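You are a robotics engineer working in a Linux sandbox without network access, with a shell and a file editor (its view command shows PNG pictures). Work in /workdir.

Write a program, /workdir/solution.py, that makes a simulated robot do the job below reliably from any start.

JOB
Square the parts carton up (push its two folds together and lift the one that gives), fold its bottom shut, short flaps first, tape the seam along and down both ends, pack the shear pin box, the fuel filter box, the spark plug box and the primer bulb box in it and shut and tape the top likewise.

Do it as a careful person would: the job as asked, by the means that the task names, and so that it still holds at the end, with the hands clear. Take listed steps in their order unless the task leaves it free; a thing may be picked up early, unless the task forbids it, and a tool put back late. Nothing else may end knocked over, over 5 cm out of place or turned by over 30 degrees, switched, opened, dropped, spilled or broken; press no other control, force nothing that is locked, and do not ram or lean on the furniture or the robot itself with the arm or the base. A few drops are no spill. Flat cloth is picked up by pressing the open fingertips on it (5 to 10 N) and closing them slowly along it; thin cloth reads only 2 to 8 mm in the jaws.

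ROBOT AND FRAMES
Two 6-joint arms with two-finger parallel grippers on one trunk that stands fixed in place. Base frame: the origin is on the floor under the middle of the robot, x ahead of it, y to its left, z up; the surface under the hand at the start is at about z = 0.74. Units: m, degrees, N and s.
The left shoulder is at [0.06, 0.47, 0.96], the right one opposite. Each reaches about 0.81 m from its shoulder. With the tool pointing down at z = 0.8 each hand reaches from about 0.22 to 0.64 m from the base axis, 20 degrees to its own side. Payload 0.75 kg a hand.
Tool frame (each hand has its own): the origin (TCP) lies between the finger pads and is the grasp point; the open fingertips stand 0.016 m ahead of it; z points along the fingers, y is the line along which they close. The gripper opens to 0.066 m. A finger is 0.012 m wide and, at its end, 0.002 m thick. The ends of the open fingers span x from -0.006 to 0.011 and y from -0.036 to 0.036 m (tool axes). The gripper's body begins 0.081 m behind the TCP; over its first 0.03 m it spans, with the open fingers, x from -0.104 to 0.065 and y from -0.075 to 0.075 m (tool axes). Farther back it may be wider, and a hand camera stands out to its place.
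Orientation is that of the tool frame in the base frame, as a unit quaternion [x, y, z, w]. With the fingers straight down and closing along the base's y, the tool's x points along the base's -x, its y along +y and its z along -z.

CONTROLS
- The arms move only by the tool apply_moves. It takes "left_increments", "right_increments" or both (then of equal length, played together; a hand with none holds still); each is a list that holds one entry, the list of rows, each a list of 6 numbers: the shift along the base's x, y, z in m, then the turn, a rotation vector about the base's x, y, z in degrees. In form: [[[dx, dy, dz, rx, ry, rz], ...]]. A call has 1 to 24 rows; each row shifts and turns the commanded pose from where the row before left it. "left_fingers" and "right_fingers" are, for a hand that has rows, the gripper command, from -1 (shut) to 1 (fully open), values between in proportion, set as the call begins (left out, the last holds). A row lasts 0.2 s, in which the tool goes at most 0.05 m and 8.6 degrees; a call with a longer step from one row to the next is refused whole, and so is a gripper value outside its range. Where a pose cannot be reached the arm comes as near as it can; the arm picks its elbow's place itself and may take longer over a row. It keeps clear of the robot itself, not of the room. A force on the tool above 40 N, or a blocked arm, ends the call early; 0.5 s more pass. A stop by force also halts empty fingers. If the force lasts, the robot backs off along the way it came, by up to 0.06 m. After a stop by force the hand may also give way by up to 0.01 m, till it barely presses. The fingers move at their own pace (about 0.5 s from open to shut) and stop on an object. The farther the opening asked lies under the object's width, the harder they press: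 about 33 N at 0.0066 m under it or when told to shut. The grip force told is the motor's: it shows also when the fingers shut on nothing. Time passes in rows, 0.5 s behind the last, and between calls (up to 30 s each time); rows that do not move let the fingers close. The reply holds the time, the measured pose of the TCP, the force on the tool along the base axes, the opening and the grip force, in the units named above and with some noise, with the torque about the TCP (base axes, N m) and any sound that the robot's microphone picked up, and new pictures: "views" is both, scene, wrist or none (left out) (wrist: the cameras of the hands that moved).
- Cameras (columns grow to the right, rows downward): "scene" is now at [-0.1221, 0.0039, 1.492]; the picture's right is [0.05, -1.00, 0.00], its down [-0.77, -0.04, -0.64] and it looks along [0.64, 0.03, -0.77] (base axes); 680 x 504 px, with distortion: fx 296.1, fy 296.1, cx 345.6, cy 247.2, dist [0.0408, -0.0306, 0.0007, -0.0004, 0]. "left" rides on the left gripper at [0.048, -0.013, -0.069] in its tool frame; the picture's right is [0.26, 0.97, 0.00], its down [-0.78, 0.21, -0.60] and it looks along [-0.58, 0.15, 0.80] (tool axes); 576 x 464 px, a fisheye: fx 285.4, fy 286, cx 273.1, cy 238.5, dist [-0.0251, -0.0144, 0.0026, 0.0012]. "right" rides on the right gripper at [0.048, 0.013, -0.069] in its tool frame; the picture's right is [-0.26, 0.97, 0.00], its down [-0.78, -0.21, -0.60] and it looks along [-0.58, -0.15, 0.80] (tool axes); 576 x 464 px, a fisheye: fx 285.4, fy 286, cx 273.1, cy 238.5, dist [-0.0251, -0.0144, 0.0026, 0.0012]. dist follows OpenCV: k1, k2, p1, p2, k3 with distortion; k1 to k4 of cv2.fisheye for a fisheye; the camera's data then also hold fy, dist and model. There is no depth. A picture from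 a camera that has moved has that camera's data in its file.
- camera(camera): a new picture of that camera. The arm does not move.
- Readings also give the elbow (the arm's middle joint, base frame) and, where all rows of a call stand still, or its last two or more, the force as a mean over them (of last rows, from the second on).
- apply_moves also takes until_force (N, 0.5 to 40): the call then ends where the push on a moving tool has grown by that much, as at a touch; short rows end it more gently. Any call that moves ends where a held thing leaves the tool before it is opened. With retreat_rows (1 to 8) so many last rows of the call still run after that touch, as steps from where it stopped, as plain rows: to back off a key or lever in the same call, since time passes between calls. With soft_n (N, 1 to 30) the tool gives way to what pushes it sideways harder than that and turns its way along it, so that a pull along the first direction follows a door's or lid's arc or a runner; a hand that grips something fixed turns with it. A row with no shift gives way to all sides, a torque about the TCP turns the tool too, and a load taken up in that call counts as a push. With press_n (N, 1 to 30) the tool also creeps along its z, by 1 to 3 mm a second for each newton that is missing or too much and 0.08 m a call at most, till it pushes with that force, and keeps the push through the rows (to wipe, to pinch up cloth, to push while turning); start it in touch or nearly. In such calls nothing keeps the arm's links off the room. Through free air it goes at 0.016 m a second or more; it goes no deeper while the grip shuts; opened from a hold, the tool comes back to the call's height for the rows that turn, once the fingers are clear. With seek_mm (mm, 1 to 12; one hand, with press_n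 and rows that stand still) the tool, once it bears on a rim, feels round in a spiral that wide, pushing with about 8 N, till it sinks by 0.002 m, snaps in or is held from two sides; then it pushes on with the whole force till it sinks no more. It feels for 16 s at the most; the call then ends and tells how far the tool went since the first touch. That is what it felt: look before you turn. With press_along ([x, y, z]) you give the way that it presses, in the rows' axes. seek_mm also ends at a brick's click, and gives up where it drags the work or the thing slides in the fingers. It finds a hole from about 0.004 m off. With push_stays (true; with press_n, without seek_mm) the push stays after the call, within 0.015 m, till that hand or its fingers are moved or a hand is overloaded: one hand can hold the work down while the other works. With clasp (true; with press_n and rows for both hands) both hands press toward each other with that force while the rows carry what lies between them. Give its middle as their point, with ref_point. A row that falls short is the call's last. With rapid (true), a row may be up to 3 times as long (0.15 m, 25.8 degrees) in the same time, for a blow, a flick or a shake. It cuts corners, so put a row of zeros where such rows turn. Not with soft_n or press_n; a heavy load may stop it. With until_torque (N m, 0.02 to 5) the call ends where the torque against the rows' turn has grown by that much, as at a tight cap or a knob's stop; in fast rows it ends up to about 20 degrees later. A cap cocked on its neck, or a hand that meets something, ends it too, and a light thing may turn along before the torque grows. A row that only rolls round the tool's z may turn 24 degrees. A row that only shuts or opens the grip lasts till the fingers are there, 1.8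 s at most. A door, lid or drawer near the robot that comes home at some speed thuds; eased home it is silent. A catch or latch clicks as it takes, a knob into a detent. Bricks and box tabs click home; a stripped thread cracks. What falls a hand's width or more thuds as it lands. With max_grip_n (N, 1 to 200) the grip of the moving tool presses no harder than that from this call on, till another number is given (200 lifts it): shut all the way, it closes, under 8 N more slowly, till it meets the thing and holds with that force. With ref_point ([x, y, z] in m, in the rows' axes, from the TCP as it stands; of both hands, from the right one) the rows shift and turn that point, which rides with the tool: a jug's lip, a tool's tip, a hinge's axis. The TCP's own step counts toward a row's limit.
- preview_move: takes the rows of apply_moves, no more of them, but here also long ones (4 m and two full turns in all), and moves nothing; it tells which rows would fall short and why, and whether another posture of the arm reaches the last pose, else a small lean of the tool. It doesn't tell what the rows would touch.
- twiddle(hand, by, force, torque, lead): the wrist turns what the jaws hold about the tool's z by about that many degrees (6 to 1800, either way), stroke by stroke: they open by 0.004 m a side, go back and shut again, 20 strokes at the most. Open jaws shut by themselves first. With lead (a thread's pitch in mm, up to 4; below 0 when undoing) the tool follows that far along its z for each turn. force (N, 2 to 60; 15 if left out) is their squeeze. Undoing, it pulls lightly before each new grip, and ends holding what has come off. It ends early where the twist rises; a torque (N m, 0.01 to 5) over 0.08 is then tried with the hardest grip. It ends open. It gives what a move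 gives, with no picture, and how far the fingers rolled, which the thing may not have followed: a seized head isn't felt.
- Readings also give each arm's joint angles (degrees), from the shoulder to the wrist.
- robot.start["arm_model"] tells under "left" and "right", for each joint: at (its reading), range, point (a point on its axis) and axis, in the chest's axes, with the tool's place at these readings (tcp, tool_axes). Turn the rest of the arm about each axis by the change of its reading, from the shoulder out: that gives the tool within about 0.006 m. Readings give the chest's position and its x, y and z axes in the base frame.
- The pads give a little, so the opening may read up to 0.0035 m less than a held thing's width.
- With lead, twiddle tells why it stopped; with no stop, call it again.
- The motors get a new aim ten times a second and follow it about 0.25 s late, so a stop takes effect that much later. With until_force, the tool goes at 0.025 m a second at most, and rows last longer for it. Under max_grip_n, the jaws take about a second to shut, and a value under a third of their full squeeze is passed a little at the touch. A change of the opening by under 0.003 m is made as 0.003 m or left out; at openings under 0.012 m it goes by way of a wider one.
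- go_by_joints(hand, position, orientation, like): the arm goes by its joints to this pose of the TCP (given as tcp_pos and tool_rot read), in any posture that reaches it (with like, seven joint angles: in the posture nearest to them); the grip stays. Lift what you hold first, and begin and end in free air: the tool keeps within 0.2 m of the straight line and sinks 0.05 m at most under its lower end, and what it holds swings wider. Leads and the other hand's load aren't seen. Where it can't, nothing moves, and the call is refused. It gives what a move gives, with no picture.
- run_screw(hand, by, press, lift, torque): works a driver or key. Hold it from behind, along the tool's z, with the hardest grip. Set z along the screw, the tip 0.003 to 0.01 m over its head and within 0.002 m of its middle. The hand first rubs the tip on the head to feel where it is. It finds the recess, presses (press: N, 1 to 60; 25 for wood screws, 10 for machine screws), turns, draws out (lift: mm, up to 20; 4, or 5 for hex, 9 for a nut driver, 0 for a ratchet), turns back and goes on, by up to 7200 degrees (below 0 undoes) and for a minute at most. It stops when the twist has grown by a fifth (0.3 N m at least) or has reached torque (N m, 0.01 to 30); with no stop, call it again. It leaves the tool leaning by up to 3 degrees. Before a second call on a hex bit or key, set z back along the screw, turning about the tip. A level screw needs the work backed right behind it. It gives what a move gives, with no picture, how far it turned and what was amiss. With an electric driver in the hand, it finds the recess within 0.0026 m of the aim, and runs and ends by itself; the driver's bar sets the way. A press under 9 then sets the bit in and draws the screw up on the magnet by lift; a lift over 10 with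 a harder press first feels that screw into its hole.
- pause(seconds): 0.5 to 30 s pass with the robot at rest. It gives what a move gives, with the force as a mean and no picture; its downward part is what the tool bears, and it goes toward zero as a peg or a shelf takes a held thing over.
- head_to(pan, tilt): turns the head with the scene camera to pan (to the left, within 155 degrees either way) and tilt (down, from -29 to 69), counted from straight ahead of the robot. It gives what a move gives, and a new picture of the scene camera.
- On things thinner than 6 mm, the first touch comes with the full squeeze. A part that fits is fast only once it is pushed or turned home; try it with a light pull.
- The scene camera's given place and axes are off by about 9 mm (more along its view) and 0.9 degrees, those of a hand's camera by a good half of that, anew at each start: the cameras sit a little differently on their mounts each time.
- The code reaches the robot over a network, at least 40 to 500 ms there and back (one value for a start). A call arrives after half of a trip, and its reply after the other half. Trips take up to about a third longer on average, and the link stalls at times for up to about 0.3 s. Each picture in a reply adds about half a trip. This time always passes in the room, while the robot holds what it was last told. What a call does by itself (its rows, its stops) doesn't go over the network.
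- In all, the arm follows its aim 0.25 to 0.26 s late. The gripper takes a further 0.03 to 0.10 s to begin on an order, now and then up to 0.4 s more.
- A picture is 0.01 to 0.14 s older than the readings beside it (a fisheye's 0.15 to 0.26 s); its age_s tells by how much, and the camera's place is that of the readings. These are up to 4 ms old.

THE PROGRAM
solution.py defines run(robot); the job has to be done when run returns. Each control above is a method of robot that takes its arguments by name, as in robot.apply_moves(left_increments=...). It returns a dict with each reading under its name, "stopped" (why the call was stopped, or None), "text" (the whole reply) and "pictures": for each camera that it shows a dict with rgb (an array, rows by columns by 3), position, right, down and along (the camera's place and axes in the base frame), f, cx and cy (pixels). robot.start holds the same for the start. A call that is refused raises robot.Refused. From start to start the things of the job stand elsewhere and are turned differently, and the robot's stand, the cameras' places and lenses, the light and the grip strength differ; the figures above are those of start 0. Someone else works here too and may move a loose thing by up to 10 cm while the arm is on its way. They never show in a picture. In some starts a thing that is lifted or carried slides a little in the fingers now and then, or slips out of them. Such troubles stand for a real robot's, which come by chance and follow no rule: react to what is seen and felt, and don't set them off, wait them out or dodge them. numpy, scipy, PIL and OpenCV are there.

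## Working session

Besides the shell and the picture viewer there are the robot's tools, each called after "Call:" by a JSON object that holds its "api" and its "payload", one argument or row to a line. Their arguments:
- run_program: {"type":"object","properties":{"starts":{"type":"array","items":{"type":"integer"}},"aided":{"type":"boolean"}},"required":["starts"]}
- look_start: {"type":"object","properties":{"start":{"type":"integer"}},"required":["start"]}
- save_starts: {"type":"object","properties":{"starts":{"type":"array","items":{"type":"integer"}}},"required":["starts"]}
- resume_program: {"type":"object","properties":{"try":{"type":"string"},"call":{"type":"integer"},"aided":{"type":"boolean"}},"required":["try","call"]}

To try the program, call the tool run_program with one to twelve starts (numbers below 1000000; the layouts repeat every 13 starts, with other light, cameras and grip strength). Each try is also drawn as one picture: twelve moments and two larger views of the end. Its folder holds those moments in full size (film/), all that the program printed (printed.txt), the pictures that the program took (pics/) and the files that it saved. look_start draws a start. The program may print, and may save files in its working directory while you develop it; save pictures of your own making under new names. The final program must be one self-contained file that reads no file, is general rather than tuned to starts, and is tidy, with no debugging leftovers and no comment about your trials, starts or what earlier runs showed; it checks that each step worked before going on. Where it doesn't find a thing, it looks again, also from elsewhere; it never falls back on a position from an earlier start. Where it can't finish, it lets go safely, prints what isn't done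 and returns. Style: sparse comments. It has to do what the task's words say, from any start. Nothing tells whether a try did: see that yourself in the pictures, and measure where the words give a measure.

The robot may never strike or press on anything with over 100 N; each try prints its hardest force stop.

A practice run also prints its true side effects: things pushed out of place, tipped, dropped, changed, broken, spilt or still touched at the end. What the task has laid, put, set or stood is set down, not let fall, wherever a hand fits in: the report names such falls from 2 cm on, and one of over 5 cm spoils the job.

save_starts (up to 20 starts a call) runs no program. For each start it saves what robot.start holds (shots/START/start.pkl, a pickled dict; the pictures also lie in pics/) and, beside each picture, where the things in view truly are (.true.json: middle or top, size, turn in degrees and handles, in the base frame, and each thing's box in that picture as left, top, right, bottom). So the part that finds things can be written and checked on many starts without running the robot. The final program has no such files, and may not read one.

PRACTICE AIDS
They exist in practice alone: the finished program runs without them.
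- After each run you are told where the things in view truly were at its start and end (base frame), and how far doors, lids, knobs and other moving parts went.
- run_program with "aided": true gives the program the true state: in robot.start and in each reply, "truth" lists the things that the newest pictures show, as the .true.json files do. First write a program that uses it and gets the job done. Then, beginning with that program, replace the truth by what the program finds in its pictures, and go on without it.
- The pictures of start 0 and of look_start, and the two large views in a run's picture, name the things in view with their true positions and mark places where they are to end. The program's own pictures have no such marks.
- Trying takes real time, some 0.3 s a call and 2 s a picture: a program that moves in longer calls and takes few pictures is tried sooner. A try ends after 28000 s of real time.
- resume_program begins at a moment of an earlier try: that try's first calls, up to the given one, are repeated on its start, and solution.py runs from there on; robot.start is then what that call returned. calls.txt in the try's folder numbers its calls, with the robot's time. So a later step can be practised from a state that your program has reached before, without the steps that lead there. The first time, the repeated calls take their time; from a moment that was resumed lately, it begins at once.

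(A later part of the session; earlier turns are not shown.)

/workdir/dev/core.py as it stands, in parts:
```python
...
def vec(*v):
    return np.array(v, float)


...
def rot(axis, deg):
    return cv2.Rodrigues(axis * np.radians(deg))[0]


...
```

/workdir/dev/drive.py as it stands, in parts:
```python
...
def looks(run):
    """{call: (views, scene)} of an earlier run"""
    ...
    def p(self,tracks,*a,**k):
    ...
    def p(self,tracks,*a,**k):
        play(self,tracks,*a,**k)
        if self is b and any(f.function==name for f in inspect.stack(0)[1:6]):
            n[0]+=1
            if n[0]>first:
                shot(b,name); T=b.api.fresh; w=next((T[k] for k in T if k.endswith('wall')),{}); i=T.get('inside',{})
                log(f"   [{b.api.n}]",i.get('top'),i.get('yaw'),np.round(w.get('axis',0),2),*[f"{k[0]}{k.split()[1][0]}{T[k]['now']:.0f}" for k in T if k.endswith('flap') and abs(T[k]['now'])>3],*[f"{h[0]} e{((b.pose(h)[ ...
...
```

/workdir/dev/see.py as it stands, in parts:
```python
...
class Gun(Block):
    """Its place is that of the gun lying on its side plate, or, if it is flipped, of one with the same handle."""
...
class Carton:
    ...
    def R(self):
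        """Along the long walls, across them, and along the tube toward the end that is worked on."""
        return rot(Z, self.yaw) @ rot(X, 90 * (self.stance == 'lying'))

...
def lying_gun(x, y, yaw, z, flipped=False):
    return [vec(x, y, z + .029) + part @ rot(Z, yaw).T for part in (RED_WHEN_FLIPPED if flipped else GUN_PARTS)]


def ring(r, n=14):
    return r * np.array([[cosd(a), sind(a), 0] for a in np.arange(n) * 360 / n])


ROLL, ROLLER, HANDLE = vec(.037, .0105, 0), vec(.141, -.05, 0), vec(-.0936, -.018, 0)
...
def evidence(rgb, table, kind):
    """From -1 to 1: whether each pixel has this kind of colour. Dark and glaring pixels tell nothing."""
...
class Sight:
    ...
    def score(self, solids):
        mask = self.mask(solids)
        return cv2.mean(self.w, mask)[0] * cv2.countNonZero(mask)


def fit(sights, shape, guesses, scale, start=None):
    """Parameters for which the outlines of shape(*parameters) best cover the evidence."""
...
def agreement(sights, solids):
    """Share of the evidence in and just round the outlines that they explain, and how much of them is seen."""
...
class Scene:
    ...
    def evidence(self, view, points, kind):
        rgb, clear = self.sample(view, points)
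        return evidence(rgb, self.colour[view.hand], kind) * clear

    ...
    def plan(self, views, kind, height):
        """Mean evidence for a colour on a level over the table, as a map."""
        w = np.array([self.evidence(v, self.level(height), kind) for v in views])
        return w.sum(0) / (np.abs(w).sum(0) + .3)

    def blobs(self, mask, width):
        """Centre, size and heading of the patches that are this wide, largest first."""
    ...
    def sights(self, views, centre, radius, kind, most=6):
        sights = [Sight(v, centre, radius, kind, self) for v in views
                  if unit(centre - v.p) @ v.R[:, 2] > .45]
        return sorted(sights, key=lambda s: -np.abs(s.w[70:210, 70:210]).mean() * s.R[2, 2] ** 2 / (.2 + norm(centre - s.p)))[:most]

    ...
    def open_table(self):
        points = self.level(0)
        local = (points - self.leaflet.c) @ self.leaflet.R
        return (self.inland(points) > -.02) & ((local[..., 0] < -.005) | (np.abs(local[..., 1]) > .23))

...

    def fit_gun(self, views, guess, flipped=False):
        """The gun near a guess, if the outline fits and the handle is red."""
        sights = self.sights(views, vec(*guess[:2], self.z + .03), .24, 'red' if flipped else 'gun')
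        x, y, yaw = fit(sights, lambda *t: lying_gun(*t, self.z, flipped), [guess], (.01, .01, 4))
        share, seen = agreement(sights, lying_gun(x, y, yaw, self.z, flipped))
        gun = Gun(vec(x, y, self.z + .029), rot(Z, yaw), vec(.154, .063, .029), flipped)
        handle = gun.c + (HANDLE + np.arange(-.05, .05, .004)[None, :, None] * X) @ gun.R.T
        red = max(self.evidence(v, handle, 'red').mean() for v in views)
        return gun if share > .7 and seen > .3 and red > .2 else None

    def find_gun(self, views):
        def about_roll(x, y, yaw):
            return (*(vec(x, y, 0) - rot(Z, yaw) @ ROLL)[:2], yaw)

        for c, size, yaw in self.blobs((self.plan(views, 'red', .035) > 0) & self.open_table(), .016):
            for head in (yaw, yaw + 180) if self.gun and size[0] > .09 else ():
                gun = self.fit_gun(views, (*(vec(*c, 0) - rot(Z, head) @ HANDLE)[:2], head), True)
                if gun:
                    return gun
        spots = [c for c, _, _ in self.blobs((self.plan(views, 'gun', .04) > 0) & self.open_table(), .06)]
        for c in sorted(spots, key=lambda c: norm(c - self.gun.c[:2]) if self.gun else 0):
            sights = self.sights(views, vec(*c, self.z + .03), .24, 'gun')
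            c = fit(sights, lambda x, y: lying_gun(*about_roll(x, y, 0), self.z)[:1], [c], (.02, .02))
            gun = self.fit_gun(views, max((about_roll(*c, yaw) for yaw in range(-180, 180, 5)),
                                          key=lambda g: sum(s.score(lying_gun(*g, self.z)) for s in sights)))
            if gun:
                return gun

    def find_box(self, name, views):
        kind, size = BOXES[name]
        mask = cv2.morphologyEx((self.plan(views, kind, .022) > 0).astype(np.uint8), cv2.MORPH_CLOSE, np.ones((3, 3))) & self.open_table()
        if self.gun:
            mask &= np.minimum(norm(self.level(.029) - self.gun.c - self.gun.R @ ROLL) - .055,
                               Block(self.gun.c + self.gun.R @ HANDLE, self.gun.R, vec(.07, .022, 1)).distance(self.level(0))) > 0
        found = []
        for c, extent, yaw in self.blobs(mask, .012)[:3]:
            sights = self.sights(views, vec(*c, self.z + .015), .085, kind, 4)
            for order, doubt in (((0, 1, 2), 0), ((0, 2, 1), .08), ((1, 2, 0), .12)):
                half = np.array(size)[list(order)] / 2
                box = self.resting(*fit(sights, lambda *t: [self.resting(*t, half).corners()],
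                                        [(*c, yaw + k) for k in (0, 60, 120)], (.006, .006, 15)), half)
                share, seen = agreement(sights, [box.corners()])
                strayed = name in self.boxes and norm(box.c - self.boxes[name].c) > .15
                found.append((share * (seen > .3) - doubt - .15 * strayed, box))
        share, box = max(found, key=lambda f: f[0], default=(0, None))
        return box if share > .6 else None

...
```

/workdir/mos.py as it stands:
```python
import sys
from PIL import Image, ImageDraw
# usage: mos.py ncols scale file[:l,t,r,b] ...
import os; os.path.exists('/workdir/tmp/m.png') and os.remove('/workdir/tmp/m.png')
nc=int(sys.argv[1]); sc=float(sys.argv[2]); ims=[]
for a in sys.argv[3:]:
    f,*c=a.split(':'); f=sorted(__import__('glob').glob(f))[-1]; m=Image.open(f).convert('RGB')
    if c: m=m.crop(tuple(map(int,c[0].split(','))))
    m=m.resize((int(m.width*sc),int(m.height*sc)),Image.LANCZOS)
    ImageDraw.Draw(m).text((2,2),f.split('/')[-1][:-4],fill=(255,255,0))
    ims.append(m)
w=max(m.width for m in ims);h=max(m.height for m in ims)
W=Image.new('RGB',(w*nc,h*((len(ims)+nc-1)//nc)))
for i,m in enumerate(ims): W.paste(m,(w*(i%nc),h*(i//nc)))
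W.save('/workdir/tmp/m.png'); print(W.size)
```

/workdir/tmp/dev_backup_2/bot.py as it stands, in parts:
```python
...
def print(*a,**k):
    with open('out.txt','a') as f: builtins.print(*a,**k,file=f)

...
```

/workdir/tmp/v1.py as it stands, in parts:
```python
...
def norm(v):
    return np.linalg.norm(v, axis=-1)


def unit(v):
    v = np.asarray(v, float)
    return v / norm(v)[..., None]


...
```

```bash
cd /workdir; cat dev/job.py
```

```text
from plan import *

# ---------------------------------------------------------------- the job


class Job(Motions):
    """The steps in their order, each looked at before and after, and tried again where it has not worked."""
    plan = gun_place = last_seen = None

    def steps(self):
        return [('finding the things', self.get_ready),
                *((f'laying the {name} aside', self.park, name) for name in BOXES),
                ('laying the tape gun ready', lambda: self.bring_gun(self.plan.rest, .018, 6)),
                ('drawing the flat carton up', self.line_up),
                ('squaring the carton', self.open_up),
                ('standing the carton up', self.stand_up),
                ('making the carton stay square', self.true_up),
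                ('folding the short bottom flaps', self.shut_short),
                ('turning the carton for taping', self.turn_round),
                ('shutting and taping the bottom', self.seal),
                ('turning the carton over', lambda: self.carry(self.plan.pack)),
                ('spreading the top flaps', self.spread),
                *((f'packing the {name}', self.pack, name) for name in BOXES),
                ('moving the carton for taping', lambda: self.carry(self.plan.seal)),
                ('folding the short top flaps', self.shut_short),
                ('shutting and taping the top', self.seal),
                ('putting the tape gun back', lambda: self.bring_gun(self.gun_place, .028, 14)),
                ('taking the hands away', self.go_home, *HANDS)]

    def persist(self, act, done, tries=3, hands=HANDS):
        for _ in range(tries):
            trouble = 'it does not come out right'
            try:
                act()
            except Failed as failure:
                trouble = str(failure)
                self.withdraw(*hands)
            if done():
                return
            print('not yet:', trouble)
        raise Failed(trouble)

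    def ensure(self, done, act, tries=3, hands=HANDS):
        if not done():
            self.persist(act, done, tries, hands)

    def rise(self, h):
        """Straight up out of whatever the hand is in; then the controller's aim is taken up anew."""
        arm = self.arm[h]
        for _ in range(3):
            p, R = self.goal(h)
            up = p + np.clip(self.scene.z + .3 + .1 * (h == 'right' and self.scene.handled == 'tape gun') - p[2], .02, .2) * Z
            try:
                if margin(inverse(h, up, R, arm.q)) > 0:
                    self.move(h, up)
                else:
                    self.play(self.between({h: arm.q}, {h: arm.q - vec(0, 18, 0, 0, 0, 0)}))
                return self.anchor(h, arm.q)
            except Failed:
                pass

    def withdraw(self, *hands):
        """After a mishap: get clear, and put back what is still held."""
        self.call('pause', seconds=1.5)
        with suppress(Stopped):
            self.play({h: [self.joints(h)] for h in hands}, hold=3)
        for h in hands[::-1]:
            put_back = self.put_back.get(h)
            if put_back and len(self.held[h]) and self.width(h) > .012:
                try:
                    put_back()
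                    continue
                except Failed:
                    pass
            self.holds_nothing(h)
            with suppress(Stopped):
                self.let_go(h, to=opening(self.width(h) + .03))
            self.rise(h)
        self.scene.handled = None

    def pick_box(self, hand, name, box, R):
        inhand = self.take_box(hand, name, box, R)

        def put_back():
            self.rise(hand)
            self.lay_box(hand, name, inhand, self.scene.boxes[name])

        self.put_back[hand] = put_back
        return inhand

    def lay_box(self, hand, name, inhand, to):
        p, R = self.holding(inhand, to)
        self.travel({hand: (p + HOVER * Z, R)}, hold=0)
        self.put_box(hand, name, self.see_held(hand, name, inhand), to, .05)

    def search(self, find, what, near, views=None, hands=HANDS):
        """Look for a thing where it is expected, then from other sides, then all over the table."""
        def look_at(target, dip=50):
            views = self.watch(target, hands, dip)
            return find(views) if views else None

        found = views and find(views) or look_at(near) or look_at(near, 70)
        for x, y in product((.38, .58), (-.35, 0, .35)):
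            if not found:
                glimpse = look_at(vec(x, y, self.scene.z))
                found = glimpse and look_at(glimpse.c)
        self.expect(found, f'the {what} is not found')
        return found

    def see_box(self, name, views=None):
        was = self.scene.boxes.get(name)
        near = was.c if was else vec(.45, 0, self.scene.z)
        self.scene.boxes[name] = self.search(lambda views: self.scene.find_box(name, views), name, near, views, self.facing(near))
        return self.scene.boxes[name]

    def see_held(self, hand, name, inhand):
        view, = self.look(hand)
        p, R = view.tool
        x, _, z = inhand.R.T * (1, 0, 1)  # the jaws set the box square
        seen = self.scene.find_held(name, view, Block(p + R @ inhand.c, R @ frame(z, x), inhand.half))
        if not seen:
            return inhand
        return replace(inhand, c=inhand.c + ((seen.c - p) @ R - inhand.c) * (1, 0, .5))

    def facing(self, point):
        return [h for h in HANDS if SIDE[h] * point[1] > -.15]

    def see_gun(self, views=None):
        near = self.scene.gun or self.plan and self.plan.rest
        self.scene.gun = self.search(self.scene.find_gun, 'tape gun', near.c if near else vec(.45, -.35, self.scene.z),
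                                     views, ['right'])
        return self.scene.gun

    def gun_is_there(self):
        gun = self.scene.gun
        seen = self.scene.fit_gun(self.look('right'), (*gun.c[:2], gun.yaw), gun.flipped)
        return seen and seen.near(gun, .008, 4)

    def see_carton(self, *free, hands=HANDS):
        """The carton as it should be now, or else as it was when last seen."""
        def find(views):
            carton, share = self.scene.fit_carton(views, self.scene.carton, *free)
            guesses = [(carton,), (self.last_seen,), (replace(carton, left=30, right=30), 'left', 'right')]
            for guess in guesses[:2 + (carton.stance != 'lying')]:
                if share < .93:
                    carton, share = max((carton, share), self.scene.fit_carton(views, *guess, *free), key=lambda f: f[1])
            self.views = views
            return carton if share > .88 else None

        self.scene.carton = self.last_seen = self.search(find, 'carton', self.scene.carton.c, None, hands)
        return self.scene.carton

    def is_taped(self):
        self.carton_is(left=90, right=90)
        carton = self.see_carton()
        a, lid = carton.R[:, 0], carton.top + .004 * Z
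        for out in (a, -a):
            self.views += self.face(lid + LONG * out - .03 * Z, out)
        ends = [self.scene.tape_on(self.views, lid + LONG * out - .01 * Z, -Z, out, .026).mean() for out in (a, -a)]
        return min(ends) > .8 and self.scene.tape_on(self.views, lid - .088 * a, a, Z, .176).mean() > .9

    def get_ready(self):
        try:
            self.take_stock(survey(self, 0))
        except Failed as failure:
            print('not yet:', failure)
            self.take_stock(survey(self, .03))

    def take_stock(self, views):
        calibration, points = calibrate(views)
        for h, (offset, mount) in zip(HANDS, calibration):
            arm = self.arm[h]
            arm.offset, arm.mount, arm.q = offset, mount, arm.q + offset - arm.offset
        scene = self.scene = Scene(views, points)
        scene.carton = self.search(scene.find_flat, 'flat carton', vec(.4, 0, scene.z), views)
        scene.z, self.last_seen = scene.carton.table, scene.carton
        self.gun_place = self.see_gun(views)
        for name in BOXES:
            self.see_box(name, views)
        self.plan = Plan(scene)

    def box_below(self, hand, name):
        was, seen = self.scene.boxes[name], self.scene.find_box(name, self.look(hand))
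        self.expect(seen, f'the {name} has been moved')
        alike = [b for b in seen.quarters() if (b.half[0] > b.half[1]) == (was.half[0] > was.half[1])]
        self.scene.boxes[name] = max(alike, key=lambda b: b.R[:, 0] @ was.R[:, 0])
        return self.scene.boxes[name]

    def packing_grip(self, name, carton):
        hand, box = self.plan.packer[name], self.scene.boxes[name]
        to, R = slot(carton, self.plan.packer, name, box.half)
        grips = [(0, (hand, name, b, b.R @ to.R.T @ R)) for b in (box, box.turned(180)) if not box.upright]
        return best(self.scene, taking, grips, .5)

    def park(self, name):
        """Lay a box where it is out of the way and can be taken as it is to lie in the carton."""
        def parked():
            box = self.see_box(name)
            return self.plan.parking(self.scene, name, box.c[None])[0] > -.006 and self.packing_grip(name, self.plan.open_carton)

        def shift():
            hand, _, box, R, to = self.plan.shift(self.scene, name)
            self.lay_box(hand, name, self.pick_box(hand, name, box, R), to)

        self.ensure(parked, shift, 5)

    def bring_gun(self, to, *within):
        def bring():
            gun, rest = self.scene.gun, self.plan.rest
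            if gun.flipped and gun.near(rest, .03, 12):
                ways = [(back, (roll, back)) for roll in (-180, 180) for back in (0, .05, .1, .15)]
                self.turn_gun_over(*(best(self.scene, Motions.turn_gun_over, ways) or ways[0][1]))
            else:
                self.drag_gun(*next_drag(self.scene, rest if gun.flipped else to))

        self.ensure(lambda: self.see_gun().near(to, *within) and not self.scene.gun.flipped, bring, 6, ['right'])

    def line_up(self):
        x, y, yaw = self.plan.flat

        def stroke():
            flat = self.scene.carton
            twist = np.clip(wrap(yaw - flat.yaw), -60, 60)
            ways = [(0, (HANDS, x, y, flat.yaw + twist)), (1, (HANDS, x, y, flat.yaw))]
            ways += [(2, ([h], (x + flat.x) / 2, (y + flat.y) / 2, flat.yaw)) for h in HANDS]
            chosen = best(self.scene, Motions.slide, ways)
            self.expect(chosen, 'the flat carton is out of reach')
            self.slide(*chosen)

        self.ensure(lambda: self.see_carton().near(self.plan.flat), stroke, 8)

    def open_up(self):
        def square():
            if self.scene.carton.alpha < 10:
                self.line_up()
            self.square(next(heights))

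        heights = iter((.003, .0045, .0015, .0035, .002))  # the fold gives only if it is pushed at its crease
        self.persist(square, lambda: self.see_carton('alpha').alpha > 35, 5)

    def stand_up(self):
        self.persist(lambda: self.stand(*self.plan.fold[:2]), lambda: self.see_carton('alpha').stance == 'standing')

    def true_up(self):
        self.persist(lambda: self.shear(*self.plan.fold), lambda: self.see_carton('alpha').alpha > 82)
        self.carton_is(alpha=90)

    def shut_short(self):
        self.persist(self.fold_short, lambda: self.see_carton('short', 'left', 'right').short > 50)

    def turn_round(self):
        self.persist(lambda: self.turn_by_flap(*self.plan.seal), lambda: self.see_carton('left', 'right').near(self.plan.seal))

    def seal(self):
        def lay_down():
            self.rise('right')
            self.lay_gun(self.plan.rest)

        def take_gun():
            self.move('left', *self.on_lid(0, 12))
            self.bring_gun(self.plan.rest, .03, 12)
            self.put_back['right'] = lay_down
            self.take_gun()

        def shut_and_tape():
            nonlocal whole
            if not self.scene.carton.near(self.plan.seal, .025, 10):
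                with suppress(Failed):
                    self.carry(self.plan.seal, self.scene.carton.stance)
            self.fold_long()
            was, carton = self.scene.carton, self.see_carton(hands=['right'])
            self.expect(carton.near((was.x, was.y, was.yaw), .03, 12) and min(carton.left, carton.right) > 70, 'the long flaps are not shut')
            self.persist(take_gun, lambda: len(self.held['right']), 4, ['right'])
            whole |= self.tape()
            self.lay_gun(self.plan.rest)
            self.leave_lid()

        whole = False
        self.persist(shut_and_tape, lambda: self.is_taped() and whole, 4)

    def carry(self, place, stance='sitting'):
        def clasp():
            ways = [(0, (*place, self.scene.carton.stance != stance))]
            if not self.scene.carton.near(place):
                ways += [(10 + skew, (*place, False, skew)) for skew in (0, .4, .8)]
            self.clasp(*(best(self.scene, Motions.clasp, ways) or ways[0][1]))

        self.persist(clasp, lambda: self.see_carton('left', 'right').near(place) and self.scene.carton.stance == stance, 4)

    def spread(self):
        self.persist(self.splay, lambda: max(self.see_carton('left', 'right').left, self.scene.carton.right) < -25)

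    def pack(self, name):
        hand = self.plan.packer[name]

        def put_in():
            carton = self.scene.carton
            self.see_box(name)
            if not self.packing_grip(name, carton):
                self.park(name)
            inhand = self.pick_box(*self.packing_grip(name, carton))
            to = slot(carton, self.plan.packer, name, inhand.half)[0]
            self.shift(hand, .04 * Z, hold=0)
            self.travel({hand: over_slot(carton, to, *self.holding(inhand, to))})
            self.put_box(hand, name, self.see_held(hand, name, inhand), to, headroom(carton, to))

        def is_in():
            to = slot(self.scene.carton, self.plan.packer, name, self.scene.boxes[name].half)[0]
            views = self.watch(self.scene.carton.c, [hand], 74, .3)
            self.see_carton('left', 'right')
            return self.scene.is_packed(name, views + self.views, to)

        self.persist(put_in, is_in)
        del self.scene.boxes[name]


def run(robot):
    job = Job(robot)
    steps = job.steps()
    for k, (what, act, *args) in enumerate(steps):
        try:
            act(*args)
        except Exception as trouble:
            print(f'stopped while {what}: {trouble}')
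            print('not done:', '; '.join(step[0] for step in steps[k:]))
            with suppress(Exception):
                job.withdraw(*HANDS)
            return
    print('the carton is packed, shut and taped')
```

```bash
cd /workdir; cat dev/drive.py; ls tmp/g*.png
```

```text
"""dev driver: CFG file decides where to resume; checkpoints after each step"""
import glob,traceback,sys
from dbg import *
import job,plan,work,see,unfold
from job import *
STRICT.clear()
def f3(c): return f"{c.stance[:3]} ({c.x*1e3:.0f},{c.y*1e3:.0f},{c.yaw:.1f}) a{c.alpha:.0f} s{c.short:.0f} l{c.left:.0f} r{c.right:.0f}"
SAID=[0]
def say(*a):
    log('   >',f'[{BOT[0].api.n}]',*a); SAID[0]+=1
    if SAID[0]>14: raise KeyError('too many retries')
job.print=say
_fc=Scene.fit_carton
BOT=[None]; VERB=[0]
def fit_carton(self,views,guess,*free):
    c,s=_fc(self,views,guess,*free); b=BOT[0]; T=b.api.truth
    g=lambda *ns:'/'.join(f"{T[n]['now']:.0f}" if n in T else '?' for n in ns); e='top' if c.stance=='sitting' else 'bottom'
    log(f'   [{b.api.n}] fit {f3(c)} d({(c.x-guess.x)*1e3:.0f},{(c.y-guess.y)*1e3:.0f},{c.yaw-guess.yaw:.1f}) q{s:.2f} | a{g("left wall")} s{g(f"left {e} flap",f"right {e} flap")} l{g(f"front {e} flap",f"back {e} flap")}') if VERB[0] or 'short' in free or s<.92 or np.hypot(c.x-guess.x,c.y-guess.y)>.008 or abs(c.yaw-guess.yaw)>3 else 0
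    pickle.dump((views,guess,free,c,dict(T)),open(f'fit{b.api.n:04d}.pkl','wb'))
    return c,s
Scene.fit_carton=fit_carton
_it=Job.is_taped
def tabs(scene,views,c):
    a=c.R[:,0]; lid=c.top+.004*Z
    s=lambda f:''.join('#' if k else '.' for k in f)
    return ' '.join([s(scene.tape_on(views,lid+LONG*o-.002*Z,-Z,o,.07)[::2]) for o in (a,-a)]+[f'{scene.tape_on(views,lid-.09*a,a,Z,.18).mean():.2f}'])
def is_taped(self):
    from PIL import Image
    r=_it(self); c=self.scene.carton; pickle.dump((self.views,c,self.scene),open(f'walls{self.api.n}.pkl','wb'))
    log(f'   [{self.api.n}] taped',r,tabs(self.scene,self.views,c),''.join(w[0] for l in self.heard for w in l[7:].split(', '))[-40:]); self.heard.clear()
    Image.fromarray(unfold.unfold(self.views,c)).save(f'walls{self.api.n}.png'); return r
Job.is_taped=is_taped
_sh=Job.see_held
def see_held(self,h,name,inhand):
    look=self.look; got=[]
    self.look=lambda *a: got.extend(look(*a)) or got
    try:
        r=_sh(self,h,name,inhand); d=(r.c-inhand.c)*1e3; w=turn_of(r.R@inhand.R.T)[1]
        if r is inhand or norm(d)>3.5 or abs(w)>4: log(f'   [{self.api.n}] held',name[:5],'unseen' if r is inhand else (d.round(),round(w)))
        return r
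    finally: del self.look; pickle.dump((got,name,inhand,self.scene),open(f'held{self.api.n}.pkl','wb'))
Job.see_held=see_held
_ip=Scene.is_packed
def is_packed(self,name,views,box):
    from PIL import Image
    b=BOT[0]; r=_ip(self,name,views,box); pickle.dump((name,views,box,self),open(f'in{b.api.n}.pkl','wb')); Image.fromarray(views[0].rgb).save(f'in{b.api.n}.png')
    t=b.api.truth.get(name); c=b.api.truth.get('inside')
    if t and c:
        d=(np.array(t['centre'])-np.array(c['top']))@self.carton.R-(box.c-self.carton.c)@self.carton.R
        log(f'   [{b.api.n}] in',name[:5],r,(d[:2]*1e3).round(),round((t['centre'][2]-.74-box.half[2])*1e3),round(wrap(t['yaw']-box.yaw,180)),t.get('tilt',''))
    return r
Scene.is_packed=is_packed
import hashlib,copy as _copy
LOOKS=[]; _look=Robot.look
def look(self,*hands):
    vs=_look(self,*hands); o=[]
    for v in vs: w=_copy.copy(v); w.rgb=hashlib.md5(np.ascontiguousarray(v.rgb)).hexdigest(); o.append(w)
    s=self.scene; LOOKS.append((self.api.n,o,s and (s.carton,s.gun,dict(s.boxes),s.z))); return vs
Robot.look=look
def looks(run):
    """{call: (views, scene)} of an earlier run"""
    from PIL import Image
    d='/workdir/runs/'+run; L,scene=pickle.load(open(d+'/looks.pkl','rb')); pics={}; out={}
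    for f in glob.glob(d+'/pics/*.png'): a=np.array(Image.open(f).convert('RGB')); pics[hashlib.md5(a).hexdigest()]=a
    for n,vs,st in L:
        for v in vs: v.rgb=pics.get(v.rgb)
        s=_copy.copy(scene)
        if st: s.carton,s.gun,s.boxes,s.z=st
        out[n]=vs,s
    return out
def run(robot):
    cfg=json.load(open('/workdir/dev/cfg.json')); b=BOT[0]=Job(Spy(robot)); first=0
    S=int(os.getcwd().split('start')[-1].split('_')[0])
    try: go(b,cfg,S)
    except Exception as e:
        log('FAILED',WHAT[0],'|',e,'|',' < '.join(f'{t.name}:{t.lineno}' for t in traceback.extract_tb(e.__traceback__)[::-1][:6])); shot(b,'fail'); brief(b,'at')
    finally: pickle.dump((LOOKS,b.scene),open('looks.pkl','wb'))
WHAT=['']
def go(b,cfg,S):
    first=0
    FILM[:]=cfg.get('film',[])
    if cfg.get('pre'): exec(cfg['pre'],{**globals(),'b':b,'S':S})
    if cfg.get('cal'):
        d='/workdir/runs/009_start0' if S==0 else f'/workdir/runs/052_start{S}'
        b.arm,b.api.n,b.api.truth,_=pickle.load(open(d+'/ck_cal.pkl','rb'))
        from data import load
        v,T,cal,pts=load(S)
        for h in HANDS: b.arm[h].q=b.arm[h].q-b.arm[h].offset
        b.take_stock(v,cal,pts); first=1; save(b,1)
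    elif cfg.get('run'):
        first=cfg['step']; st,b.api.n,b.api.truth=pickle.load(open(f"/workdir/runs/{cfg['run']}_start{S}/ck{cfg.get('ck',first):02d}.pkl",'rb'))
        b.__dict__.update(st)
        if cfg.get('replan'): exec(cfg['replan'])
    for i,(what,act,*args) in enumerate(b.steps()):
        if i<first: continue
        if i>=cfg.get('stop',99): break
        WHAT[0]=what; act(*args)
        save(b,i+1,what)
        if cfg.get('snap',1) and i>0 and (i>=6 or cfg.get('snap')==2): shot(b,f'{i:02d}')
def shot(b,tag):
    from PIL import Image
    Image.fromarray(b.api.camera(camera='scene')['pictures']['scene']['rgb']).save(f's{b.api.n:04d}_{tag}_scene.png')
def save(b,i,what=''):
    b.call('pause',seconds=.5)
    pickle.dump(({k:v for k,v in b.__dict__.items() if k not in('api','reply','views','put_back')},b.api.n,b.api.truth),open(f'ck{i:02d}.pkl','wb'))
    open('ck.txt','a').write(f"{i}:{b.api.n} "); log(f"ck{i} {b.api.n}") if i in (1,5,7,10,13,15,19,22,24) or VERB[0] else 0
    if i==1:
        P=b.plan; f=lambda p:f'({p[0]:.3f},{p[1]:.3f},{p[2]:.0f})'
        log('   flat',f(P.flat),'fold',f(P.fold),'seal',f(P.seal),'pack',f(P.pack),''.join(h[0] for h in P.packer.values()),'rest',((P.rest.c-b.gun_place.c)[:2]*100).round().astype(int),round(P.rest.yaw),{k:round(float(v),1) for k,v in P.strain.items() if v>.3})
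def once(b):
    p=Job.persist; Job.persist=lambda s,a,d,tries=3,hands=HANDS:p(s,a,d,1 if hands is HANDS else tries,hands)
def trace_tape(b,cams=('left','right')):
    """log every play while the gun is held"""
    import inspect
    from PIL import Image
    play=Robot.play
    def p(self,tracks,*a,**k):
        n0=len(self.heard); play(self,tracks,*a,**k)
        if self is b and any(f.function.startswith('tape') for f in inspect.stack()[1:6]):
            c=b.scene.carton; grip=GUN_GRIP; top=c.top+.002*Z
            o=[]
            for P,R in (b.pose('right'),b.goal('right')):
                r=(P+R@((ROLLER-GRIP)@grip)-top)@c.R; u=(R@grip.T)[:,0]@c.R
                o.append(f"s{r[0]*1e3:.0f} m{r[1]*1e3:.0f} z{r[2]*1e3:.0f} p{np.degrees(np.arctan2(u[2],-u[0])):.0f}")
            l=(b.spot('left',TIP)-top)@c.R
            if 'right' in tracks or VERB[0]: log(f"   [{b.api.n}] {o[0]} | {o[1]} F{np.round(b.reply['right_force']@c.R).astype(int)} w{b.width('right')*1e3:.1f} {' '.join(x[7:] for x in self.heard[n0:])}")
            if cams and 'right' in tracks and abs(int(o[0].split()[0][1:]))<135 and int(o[0].split()[2][1:])<-25:
                vs=b.look(*cams); pickle.dump((vs,c),open(f'tp{b.api.n:04d}.pkl','wb'))
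                for v in vs: Image.fromarray(v.rgb).save(f'tp{b.api.n:04d}_{v.hand}.png')
    Job.play=p
def film(b,name,first=0):
    """a scene picture and the carton's true pose after every play within a motion"""
    import inspect
    play=Robot.play; n=[0]
    def p(self,tracks,*a,**k):
        play(self,tracks,*a,**k)
        if self is b and any(f.function==name for f in inspect.stack(0)[1:6]):
            n[0]+=1
            if n[0]>first:
                shot(b,name); T=b.api.fresh; w=next((T[k] for k in T if k.endswith('wall')),{}); i=T.get('inside',{})
                log(f"   [{b.api.n}]",i.get('top'),i.get('yaw'),np.round(w.get('axis',0),2),*[f"{k[0]}{k.split()[1][0]}{T[k]['now']:.0f}" for k in T if k.endswith('flap') and abs(T[k]['now'])>3],*[f"{h[0]} e{((b.pose(h)[0]-b.goal(h)[0])*1e3).round().astype(int)} w{b.width(h)*1e3:.1f}" for h in tracks])
    Job.play=p
import inspect
_call=Robot.call; FILM=[]
def call(self,name,**k):
    """every call goes to trace.txt; a scene picture after stops and in the motions named in FILM"""
    r=_call(self,name,**k)
    if self is BOT[0] and name!='pause':
        st=[f for f in inspect.stack(0)[1:10] if f.function not in('play','follow','both','move','travel','shift','roll','mind_stop')]
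        where='<'.join(f'{f.function}:{f.lineno}' for f in st[:2]); j=lambda v:','.join(str(int(round(x))) for x in v); o=f"[{self.api.n}] {where}"
        for h in HANDS:
            if h+'_increments' in k or k.get('hand')==h:
                o+=f" |{h[0]} q{j(self.joints(h))} e{j((self.pose(h)[0]-self.goal(h)[0])*1e3)} F{j(r[h+'_force'])} w{self.width(h)*1e3:.1f}"
        if st[0].function in('tape','meet_wall','along_lid') and 'right_increments' in k:
            c=self.scene.carton; o+=' '+'/'.join(j(((P+R@((ROLLER-GRIP)@GUN_GRIP)-c.top-.002*Z)@c.R)*1e3) for P,R in (self.pose('right'),self.goal('right')))
        o+=' '+' '.join(l[7:] for l in r['text'].splitlines() if l.startswith('heard'))
        odd=r['stopped'] or 'out of reach' in r['text']
        if odd: log('     ',o)
        if odd or st[0].function in FILM and self.scene.carton.stance in FILM:
            shot(self,st[0].function); T=self.api.fresh; i=T.get('inside',{})
            o+=f" || {i.get('top')} {i.get('yaw')} "+' '.join(f"{k[0]}{k.split()[1][0]}{T[k]['now']:.0f}" for k in T if k.endswith('flap') and abs(T[k]['now'])>3 and (k.split()[1]=='top')==(self.scene.carton.stance=='sitting'))
        open('trace.txt','a').write(o+'\n')
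    return r
Robot.call=call
tmp/g048.png
tmp/g052.png
tmp/g063.png
tmp/g067.png
tmp/g081.png
tmp/g085.png
tmp/g099.png
tmp/g103.png
tmp/g116.png
tmp/g120.png
tmp/g133.png
tmp/g137.png
tmp/g153.png
```

```bash
cd /workdir; python3 mos.py 3 0.9 tmp/g048.png tmp/g081.png tmp/g052.png tmp/g099.png tmp/g116.png tmp/g085.png
```

```text
(1554, 834)
```

View /workdir/tmp/m.png

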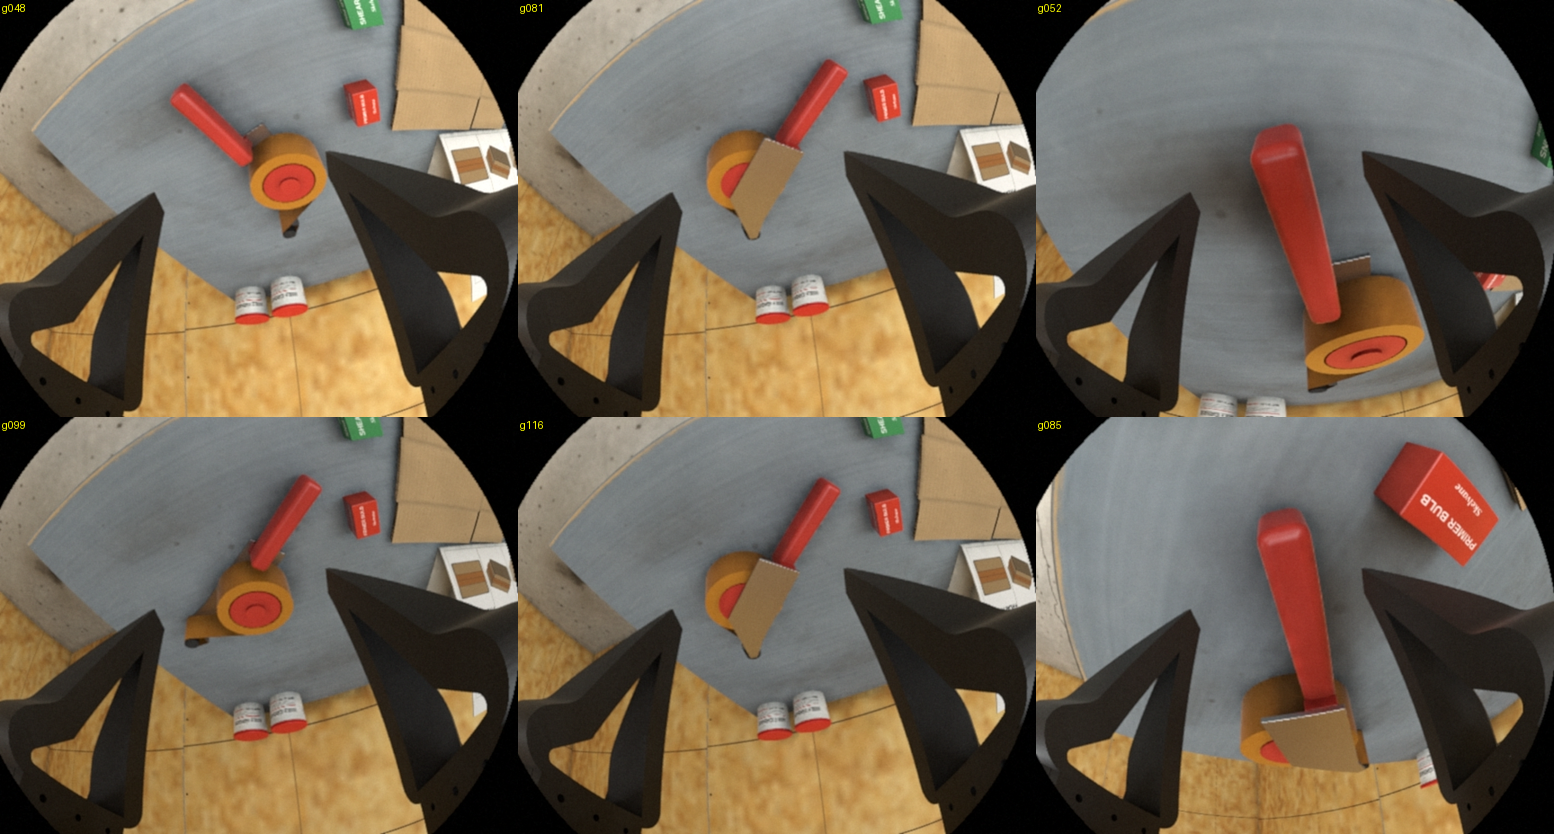

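```bash
cd /workdir/dev; cat > x8.py <<'EOF'
from drive import *
import sys
def hub(sc,views,gun):
    pts=gun.c+(ROLL+.024*Z+np.r_[ring(.012),ring(.024)])[None]@gun.R.T
    return max(sc.evidence(v,pts,'red').mean() for v in views)
def one(run):
    try: L=looks(run)
    except Exception as e: return run,str(e)
    o=[]
    for n,(vs,sc) in L.items():
        if n>46 and len(vs)==1 and vs[0].hand=='right' and vs[0].rgb is not None and sc.gun is not None:
            if unit(sc.gun.c-vs[0].p)@vs[0].R[:,2]<.6: continue
            spots=[c for c,_,_ in sc.blobs((sc.plan(vs,'gun',.04)>0)&sc.open_table(),.06)]
            for c in sorted(spots,key=lambda c:norm(c-sc.gun.c[:2]))[:1]:
                ar=lambda x,y,yaw:(*(vec(x,y,0)-rot(Z,yaw)@ROLL)[:2],yaw)
                s=sc.sights(vs,vec(*c,sc.z+.03),.24,'gun')
                c=fit(s,lambda x,y:lying_gun(*ar(x,y,0),sc.z)[:1],[c],(.02,.02))
                g=sc.fit_gun(vs,max((ar(*c,yaw) for yaw in range(-180,180,5)),key=lambda g:sum(k.score(lying_gun(*g,sc.z)) for k in s)))
                if g: o.append(f"{n}:{hub(sc,vs,g):.2f}@{vs[0].p[2]-sc.z:.2f}")
    return run,' '.join(o)
if __name__=='__main__':
    from multiprocessing import Pool
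    runs=[p.split('/')[-2] for p in sorted(glob.glob('../runs/09[1-9]_*/looks.pkl'))]
    with Pool(6) as P:
        for r in P.imap(one,runs): print(*r)
EOF
nproc; time PYTHONPATH=.:$PYTHONPATH python3 x8.py 2>&1 | tail -30
```

```text
2
091_start3 49:1.00@0.29 173:1.00@0.37 177:0.97@0.10 188:1.00@0.31
091_start5 72:1.00@0.28 173:1.00@0.30 177:0.80@0.13 186:1.00@0.30 321:1.00@0.29 325:1.00@0.15 424:1.00@0.28 615:1.00@0.30 619:1.00@0.15 693:1.00@0.29 697:1.00@0.13 708:1.00@0.29
091_start6 49:1.00@0.29 53:0.89@0.12 189:1.00@0.27 204:1.00@0.36 208:1.00@0.11 219:1.00@0.30
091_start9 49:0.57@0.29 157:1.00@0.31 161:1.00@0.14 170:1.00@0.31 296:1.00@0.31 300:1.00@0.15 399:0.14@0.29 583:1.00@0.31 587:1.00@0.15 653:0.98@0.20 657:1.00@0.30 661:1.00@0.14 672:1.00@0.31
092_start10 49:1.00@0.29 73:1.00@0.29 106:1.00@0.29 134:1.00@0.30 138:1.00@0.13 147:1.00@0.30 275:1.00@0.30 280:1.00@0.15 571:1.00@0.30 575:1.00@0.15 647:1.00@0.30 651:1.00@0.13 662:1.00@0.30
092_start3 49:1.00@0.29 173:1.00@0.37 177:0.79@0.10 188:1.00@0.30 349:1.00@0.39 352:1.00@0.30 356:1.00@0.14
092_start6 49:1.00@0.29 53:0.93@0.12 194:1.00@0.27 209:1.00@0.36 213:1.00@0.11 224:1.00@0.30
092_start7 49:0.89@0.30 127:1.00@0.30 153:0.43@0.30 157:1.00@0.31 161:1.00@0.14 170:1.00@0.31 293:1.00@0.31 297:1.00@0.16 352:1.00@0.26 395:1.00@0.31 399:1.00@0.16 683:1.00@0.31 687:1.00@0.16 754:0.97@0.20 758:1.00@0.31 762:1.00@0.14 773:1.00@0.31
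093_start6 
094_start6 
095_start7 
096_start11 49:0.75@0.29 67:0.43@0.18 178:1.00@0.30 182:1.00@0.31 186:1.00@0.14 194:1.00@0.31 315:1.00@0.31 319:1.00@0.16 416:0.06@0.29 512:0.29@0.30 604:1.00@0.31 608:1.00@0.16 677:1.00@0.19 681:1.00@0.31 685:1.00@0.14 696:1.00@0.31
096_start12 130:0.86@0.29 155:1.00@0.29 159:1.00@0.31 163:1.00@0.14 174:1.00@0.31 304:1.00@0.31 308:1.00@0.15 514:1.00@0.29 604:1.00@0.30 608:1.00@0.14 676:1.00@0.19 680:1.00@0.30 684:1.00@0.13 694:1.00@0.30
096_start16 
096_start6 49:1.00@0.29 53:0.93@0.12 191:1.00@0.27 204:1.00@0.36 208:1.00@0.11 218:1.00@0.30 352:1.00@0.39 355:1.00@0.30 359:1.00@0.16 449:1.00@0.39 452:1.00@0.30 456:1.00@0.15 471:1.00@0.30 475:1.00@0.13 486:1.00@0.30 490:1.00@0.15 566:1.00@0.39 569:1.00@0.30 573:1.00@0.15 890:1.00@0.32 893:1.00@0.30 897:1.00@0.16 968:1.00@0.30 972:1.00@0.11 983:1.00@0.36 997:1.00@0.42
097_start13 154:1.00@0.30 158:1.00@0.13 166:1.00@0.30 294:1.00@0.30 298:1.00@0.14 366:1.00@0.27 396:-0.07@0.29 587:1.00@0.30 591:1.00@0.14 658:1.00@0.19 662:1.00@0.30 666:1.00@0.13 677:1.00@0.30
097_start16 49:1.00@0.29 190:1.00@0.36 194:0.84@0.10 204:1.00@0.30 360:1.00@0.40 364:1.00@0.30 368:1.00@0.15 653:1.00@0.32 657:1.00@0.30 661:1.00@0.15 730:1.00@0.19 734:1.00@0.30 738:1.00@0.10 749:1.00@0.37
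097_start17 53:1.00@0.13 73:1.00@0.29 128:0.18@0.29 149:0.71@0.29 153:1.00@0.31 157:1.00@0.13 165:1.00@0.31 294:1.00@0.30 298:1.00@0.15 353:1.00@0.26 372:1.00@0.30 376:1.00@0.14 393:1.00@0.31 397:1.00@0.14 501:1.00@0.29 602:0.50@0.29 692:1.00@0.30 696:1.00@0.14 767:0.83@0.19 772:1.00@0.30 776:1.00@0.13 786:1.00@0.30
097_start21 49:0.50@0.29 73:1.00@0.29 162:1.00@0.30 166:1.00@0.31 170:1.00@0.14 181:1.00@0.31 317:1.00@0.31 321:1.00@0.15 391:1.00@0.27 424:1.00@0.29 525:1.00@0.29 616:1.00@0.31 620:1.00@0.15 692:0.98@0.19 696:1.00@0.30 700:1.00@0.13 710:1.00@0.31
099_start1003 48:1.00@0.30 52:1.00@0.13 63:1.00@0.30 67:1.00@0.12 85:-0.79@0.12 99:1.00@0.30 103:1.00@0.12 120:-0.79@0.12 133:1.00@0.30 137:1.00@0.12
real	0m23.934s
user	0m42.797s
sys	0m3.980s
```

```bash
cd /workdir/dev; cat > /tmp/e.py <<'EOF'
s=open('see.py').read()
a=s.index("    def fit_gun(self"); b=s.index("    def find_box(self")
s=s[:a]+'''    def fit_gun(self, views, guess, flipped=False):
        """The gun near a guess, if the outline fits, the handle is red, and so is the hub unless the plate hides it."""
        def redness(points):
            return max(self.evidence(v, gun.c + points[None] @ gun.R.T, 'red').mean() for v in views)

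        sights = self.sights(views, vec(*guess[:2], self.z + .03), .24, 'red' if flipped else 'gun')
        x, y, yaw = fit(sights, lambda *t: lying_gun(*t, self.z, flipped), [guess], (.01, .01, 4))
        share, seen = agreement(sights, lying_gun(x, y, yaw, self.z, flipped))
        gun = Gun(vec(x, y, self.z + .029), rot(Z, yaw), vec(.154, .063, .029), flipped)
        if share > .7 + .06 * flipped and seen > .3 and redness(HANDLE + np.arange(-.05, .05, .004)[:, None] * X) > .2:
            return gun if (redness(ROLL + ring(.018) + .024 * Z) < -.2) == flipped else None

    def find_gun(self, views):
        def about_roll(x, y, yaw):
            return (*(vec(x, y, 0) - rot(Z, yaw) @ ROLL)[:2], yaw)

        spots = [c for c, _, _ in self.blobs((self.plan(views, 'gun', .04) > 0) & self.open_table(), .06)]
        for c in sorted(spots, key=lambda c: norm(c - self.gun.c[:2]) if self.gun else 0):
            sights = self.sights(views, vec(*c, self.z + .03), .24, 'gun')
            c = fit(sights, lambda x, y: lying_gun(*about_roll(x, y, 0), self.z)[:1], [c], (.02, .02))
            gun = self.fit_gun(views, max((about_roll(*c, yaw) for yaw in range(-180, 180, 5)),
                                          key=lambda g: sum(s.score(lying_gun(*g, self.z)) for s in sights)))
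            if gun:
                return gun
        for c, size, yaw in self.blobs((self.plan(views, 'red', .035) > 0) & self.open_table(), .016):
            for head in (yaw, yaw + 180) if self.gun and size[0] > .09 else ():
                gun = self.fit_gun(views, (*(vec(*c, 0) - rot(Z, head) @ HANDLE)[:2], head), True)
                if gun:
                    return gun

'''+s[b:]
open('see.py','w').write(s)
EOF
python3 /tmp/e.py
cat > x8.py <<'EOF'
from drive import *
import sys
def one(run):
    L=looks(run); o=[]
    for n,(vs,sc) in L.items():
        if n>46 and len(vs)==1 and vs[0].hand=='right' and vs[0].rgb is not None and sc.gun is not None:
            if unit(sc.gun.c-vs[0].p)@vs[0].R[:,2]<.6: continue
            g=sc.find_gun(vs)
            if g: o.append(f"{n}{'F' if g.flipped else ''}"+(f'({g.c[0]:.3f},{g.c[1]:.3f},{g.yaw:.0f})' if g.flipped else ''))
    return run,' '.join(o)
if __name__=='__main__':
    from multiprocessing import Pool
    runs=[p.split('/')[-2] for p in sorted(glob.glob('../runs/09[1-9]_*/looks.pkl'))]
    with Pool(2) as P:
        for r in P.imap(one,runs): print(*r)
EOF
time PYTHONPATH=.:$PYTHONPATH python3 x8.py 2>&1 | tail -30
```

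```text
091_start3 49 173 177 188
091_start5 72 173 177 186 321 325 424 615 619 693 697 708
091_start6 49 53 189 193F(0.806,-0.177,51) 204 208 219
091_start9 49 157 161 170 296 300 399 500F(0.314,-0.346,145) 583 587 653 657 661 672
092_start10 49 73 106 134 138 147 275 280 571 575 647 651 662
092_start3 49 173 177 188 349 352 356
092_start6 49 53 194 198 209 213 224
092_start7 49 127 153 157 161 170 293 297 352 395 399 497F(0.507,-0.454,-37) 592F(0.315,-0.359,144) 683 687 754 758 762 773
093_start6 
094_start6 
095_start7 
096_start11 49 67 178 182 186 194 315 319 416 512 604 608 677 681 685 696
096_start12 130 155 159 163 174 304 308 514 604 608 676 680 684 694
096_start16 
096_start6 49 53 191 195F(0.805,-0.178,51) 204 208 218 352 355 359 449 452 456 471 475 486 490 566 569 573 890 893 897 968 972 983 987 997
097_start13 154 158 166 294 298 366 396 587 591 658 662 666 677
097_start16 49 190 194 204 360 364 368 653 657 661 730 734 738 749
097_start17 53 73 128 149 153 157 165 294 298 353 372 376 393 397 501 602 692 696 767 772 776 786
097_start21 49 73 162 166 170 181 317 321 391 424 525 616 620 692 696 700 710
099_start1003 48 52 63 67 81F(0.534,-0.654,-50) 85F(0.535,-0.649,-53) 99 103 116F(0.538,-0.665,-49) 120F(0.539,-0.663,-52) 133 137 153F(0.539,-0.676,-48)
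real	0m27.072s
user	0m49.514s
sys	0m3.283s
```

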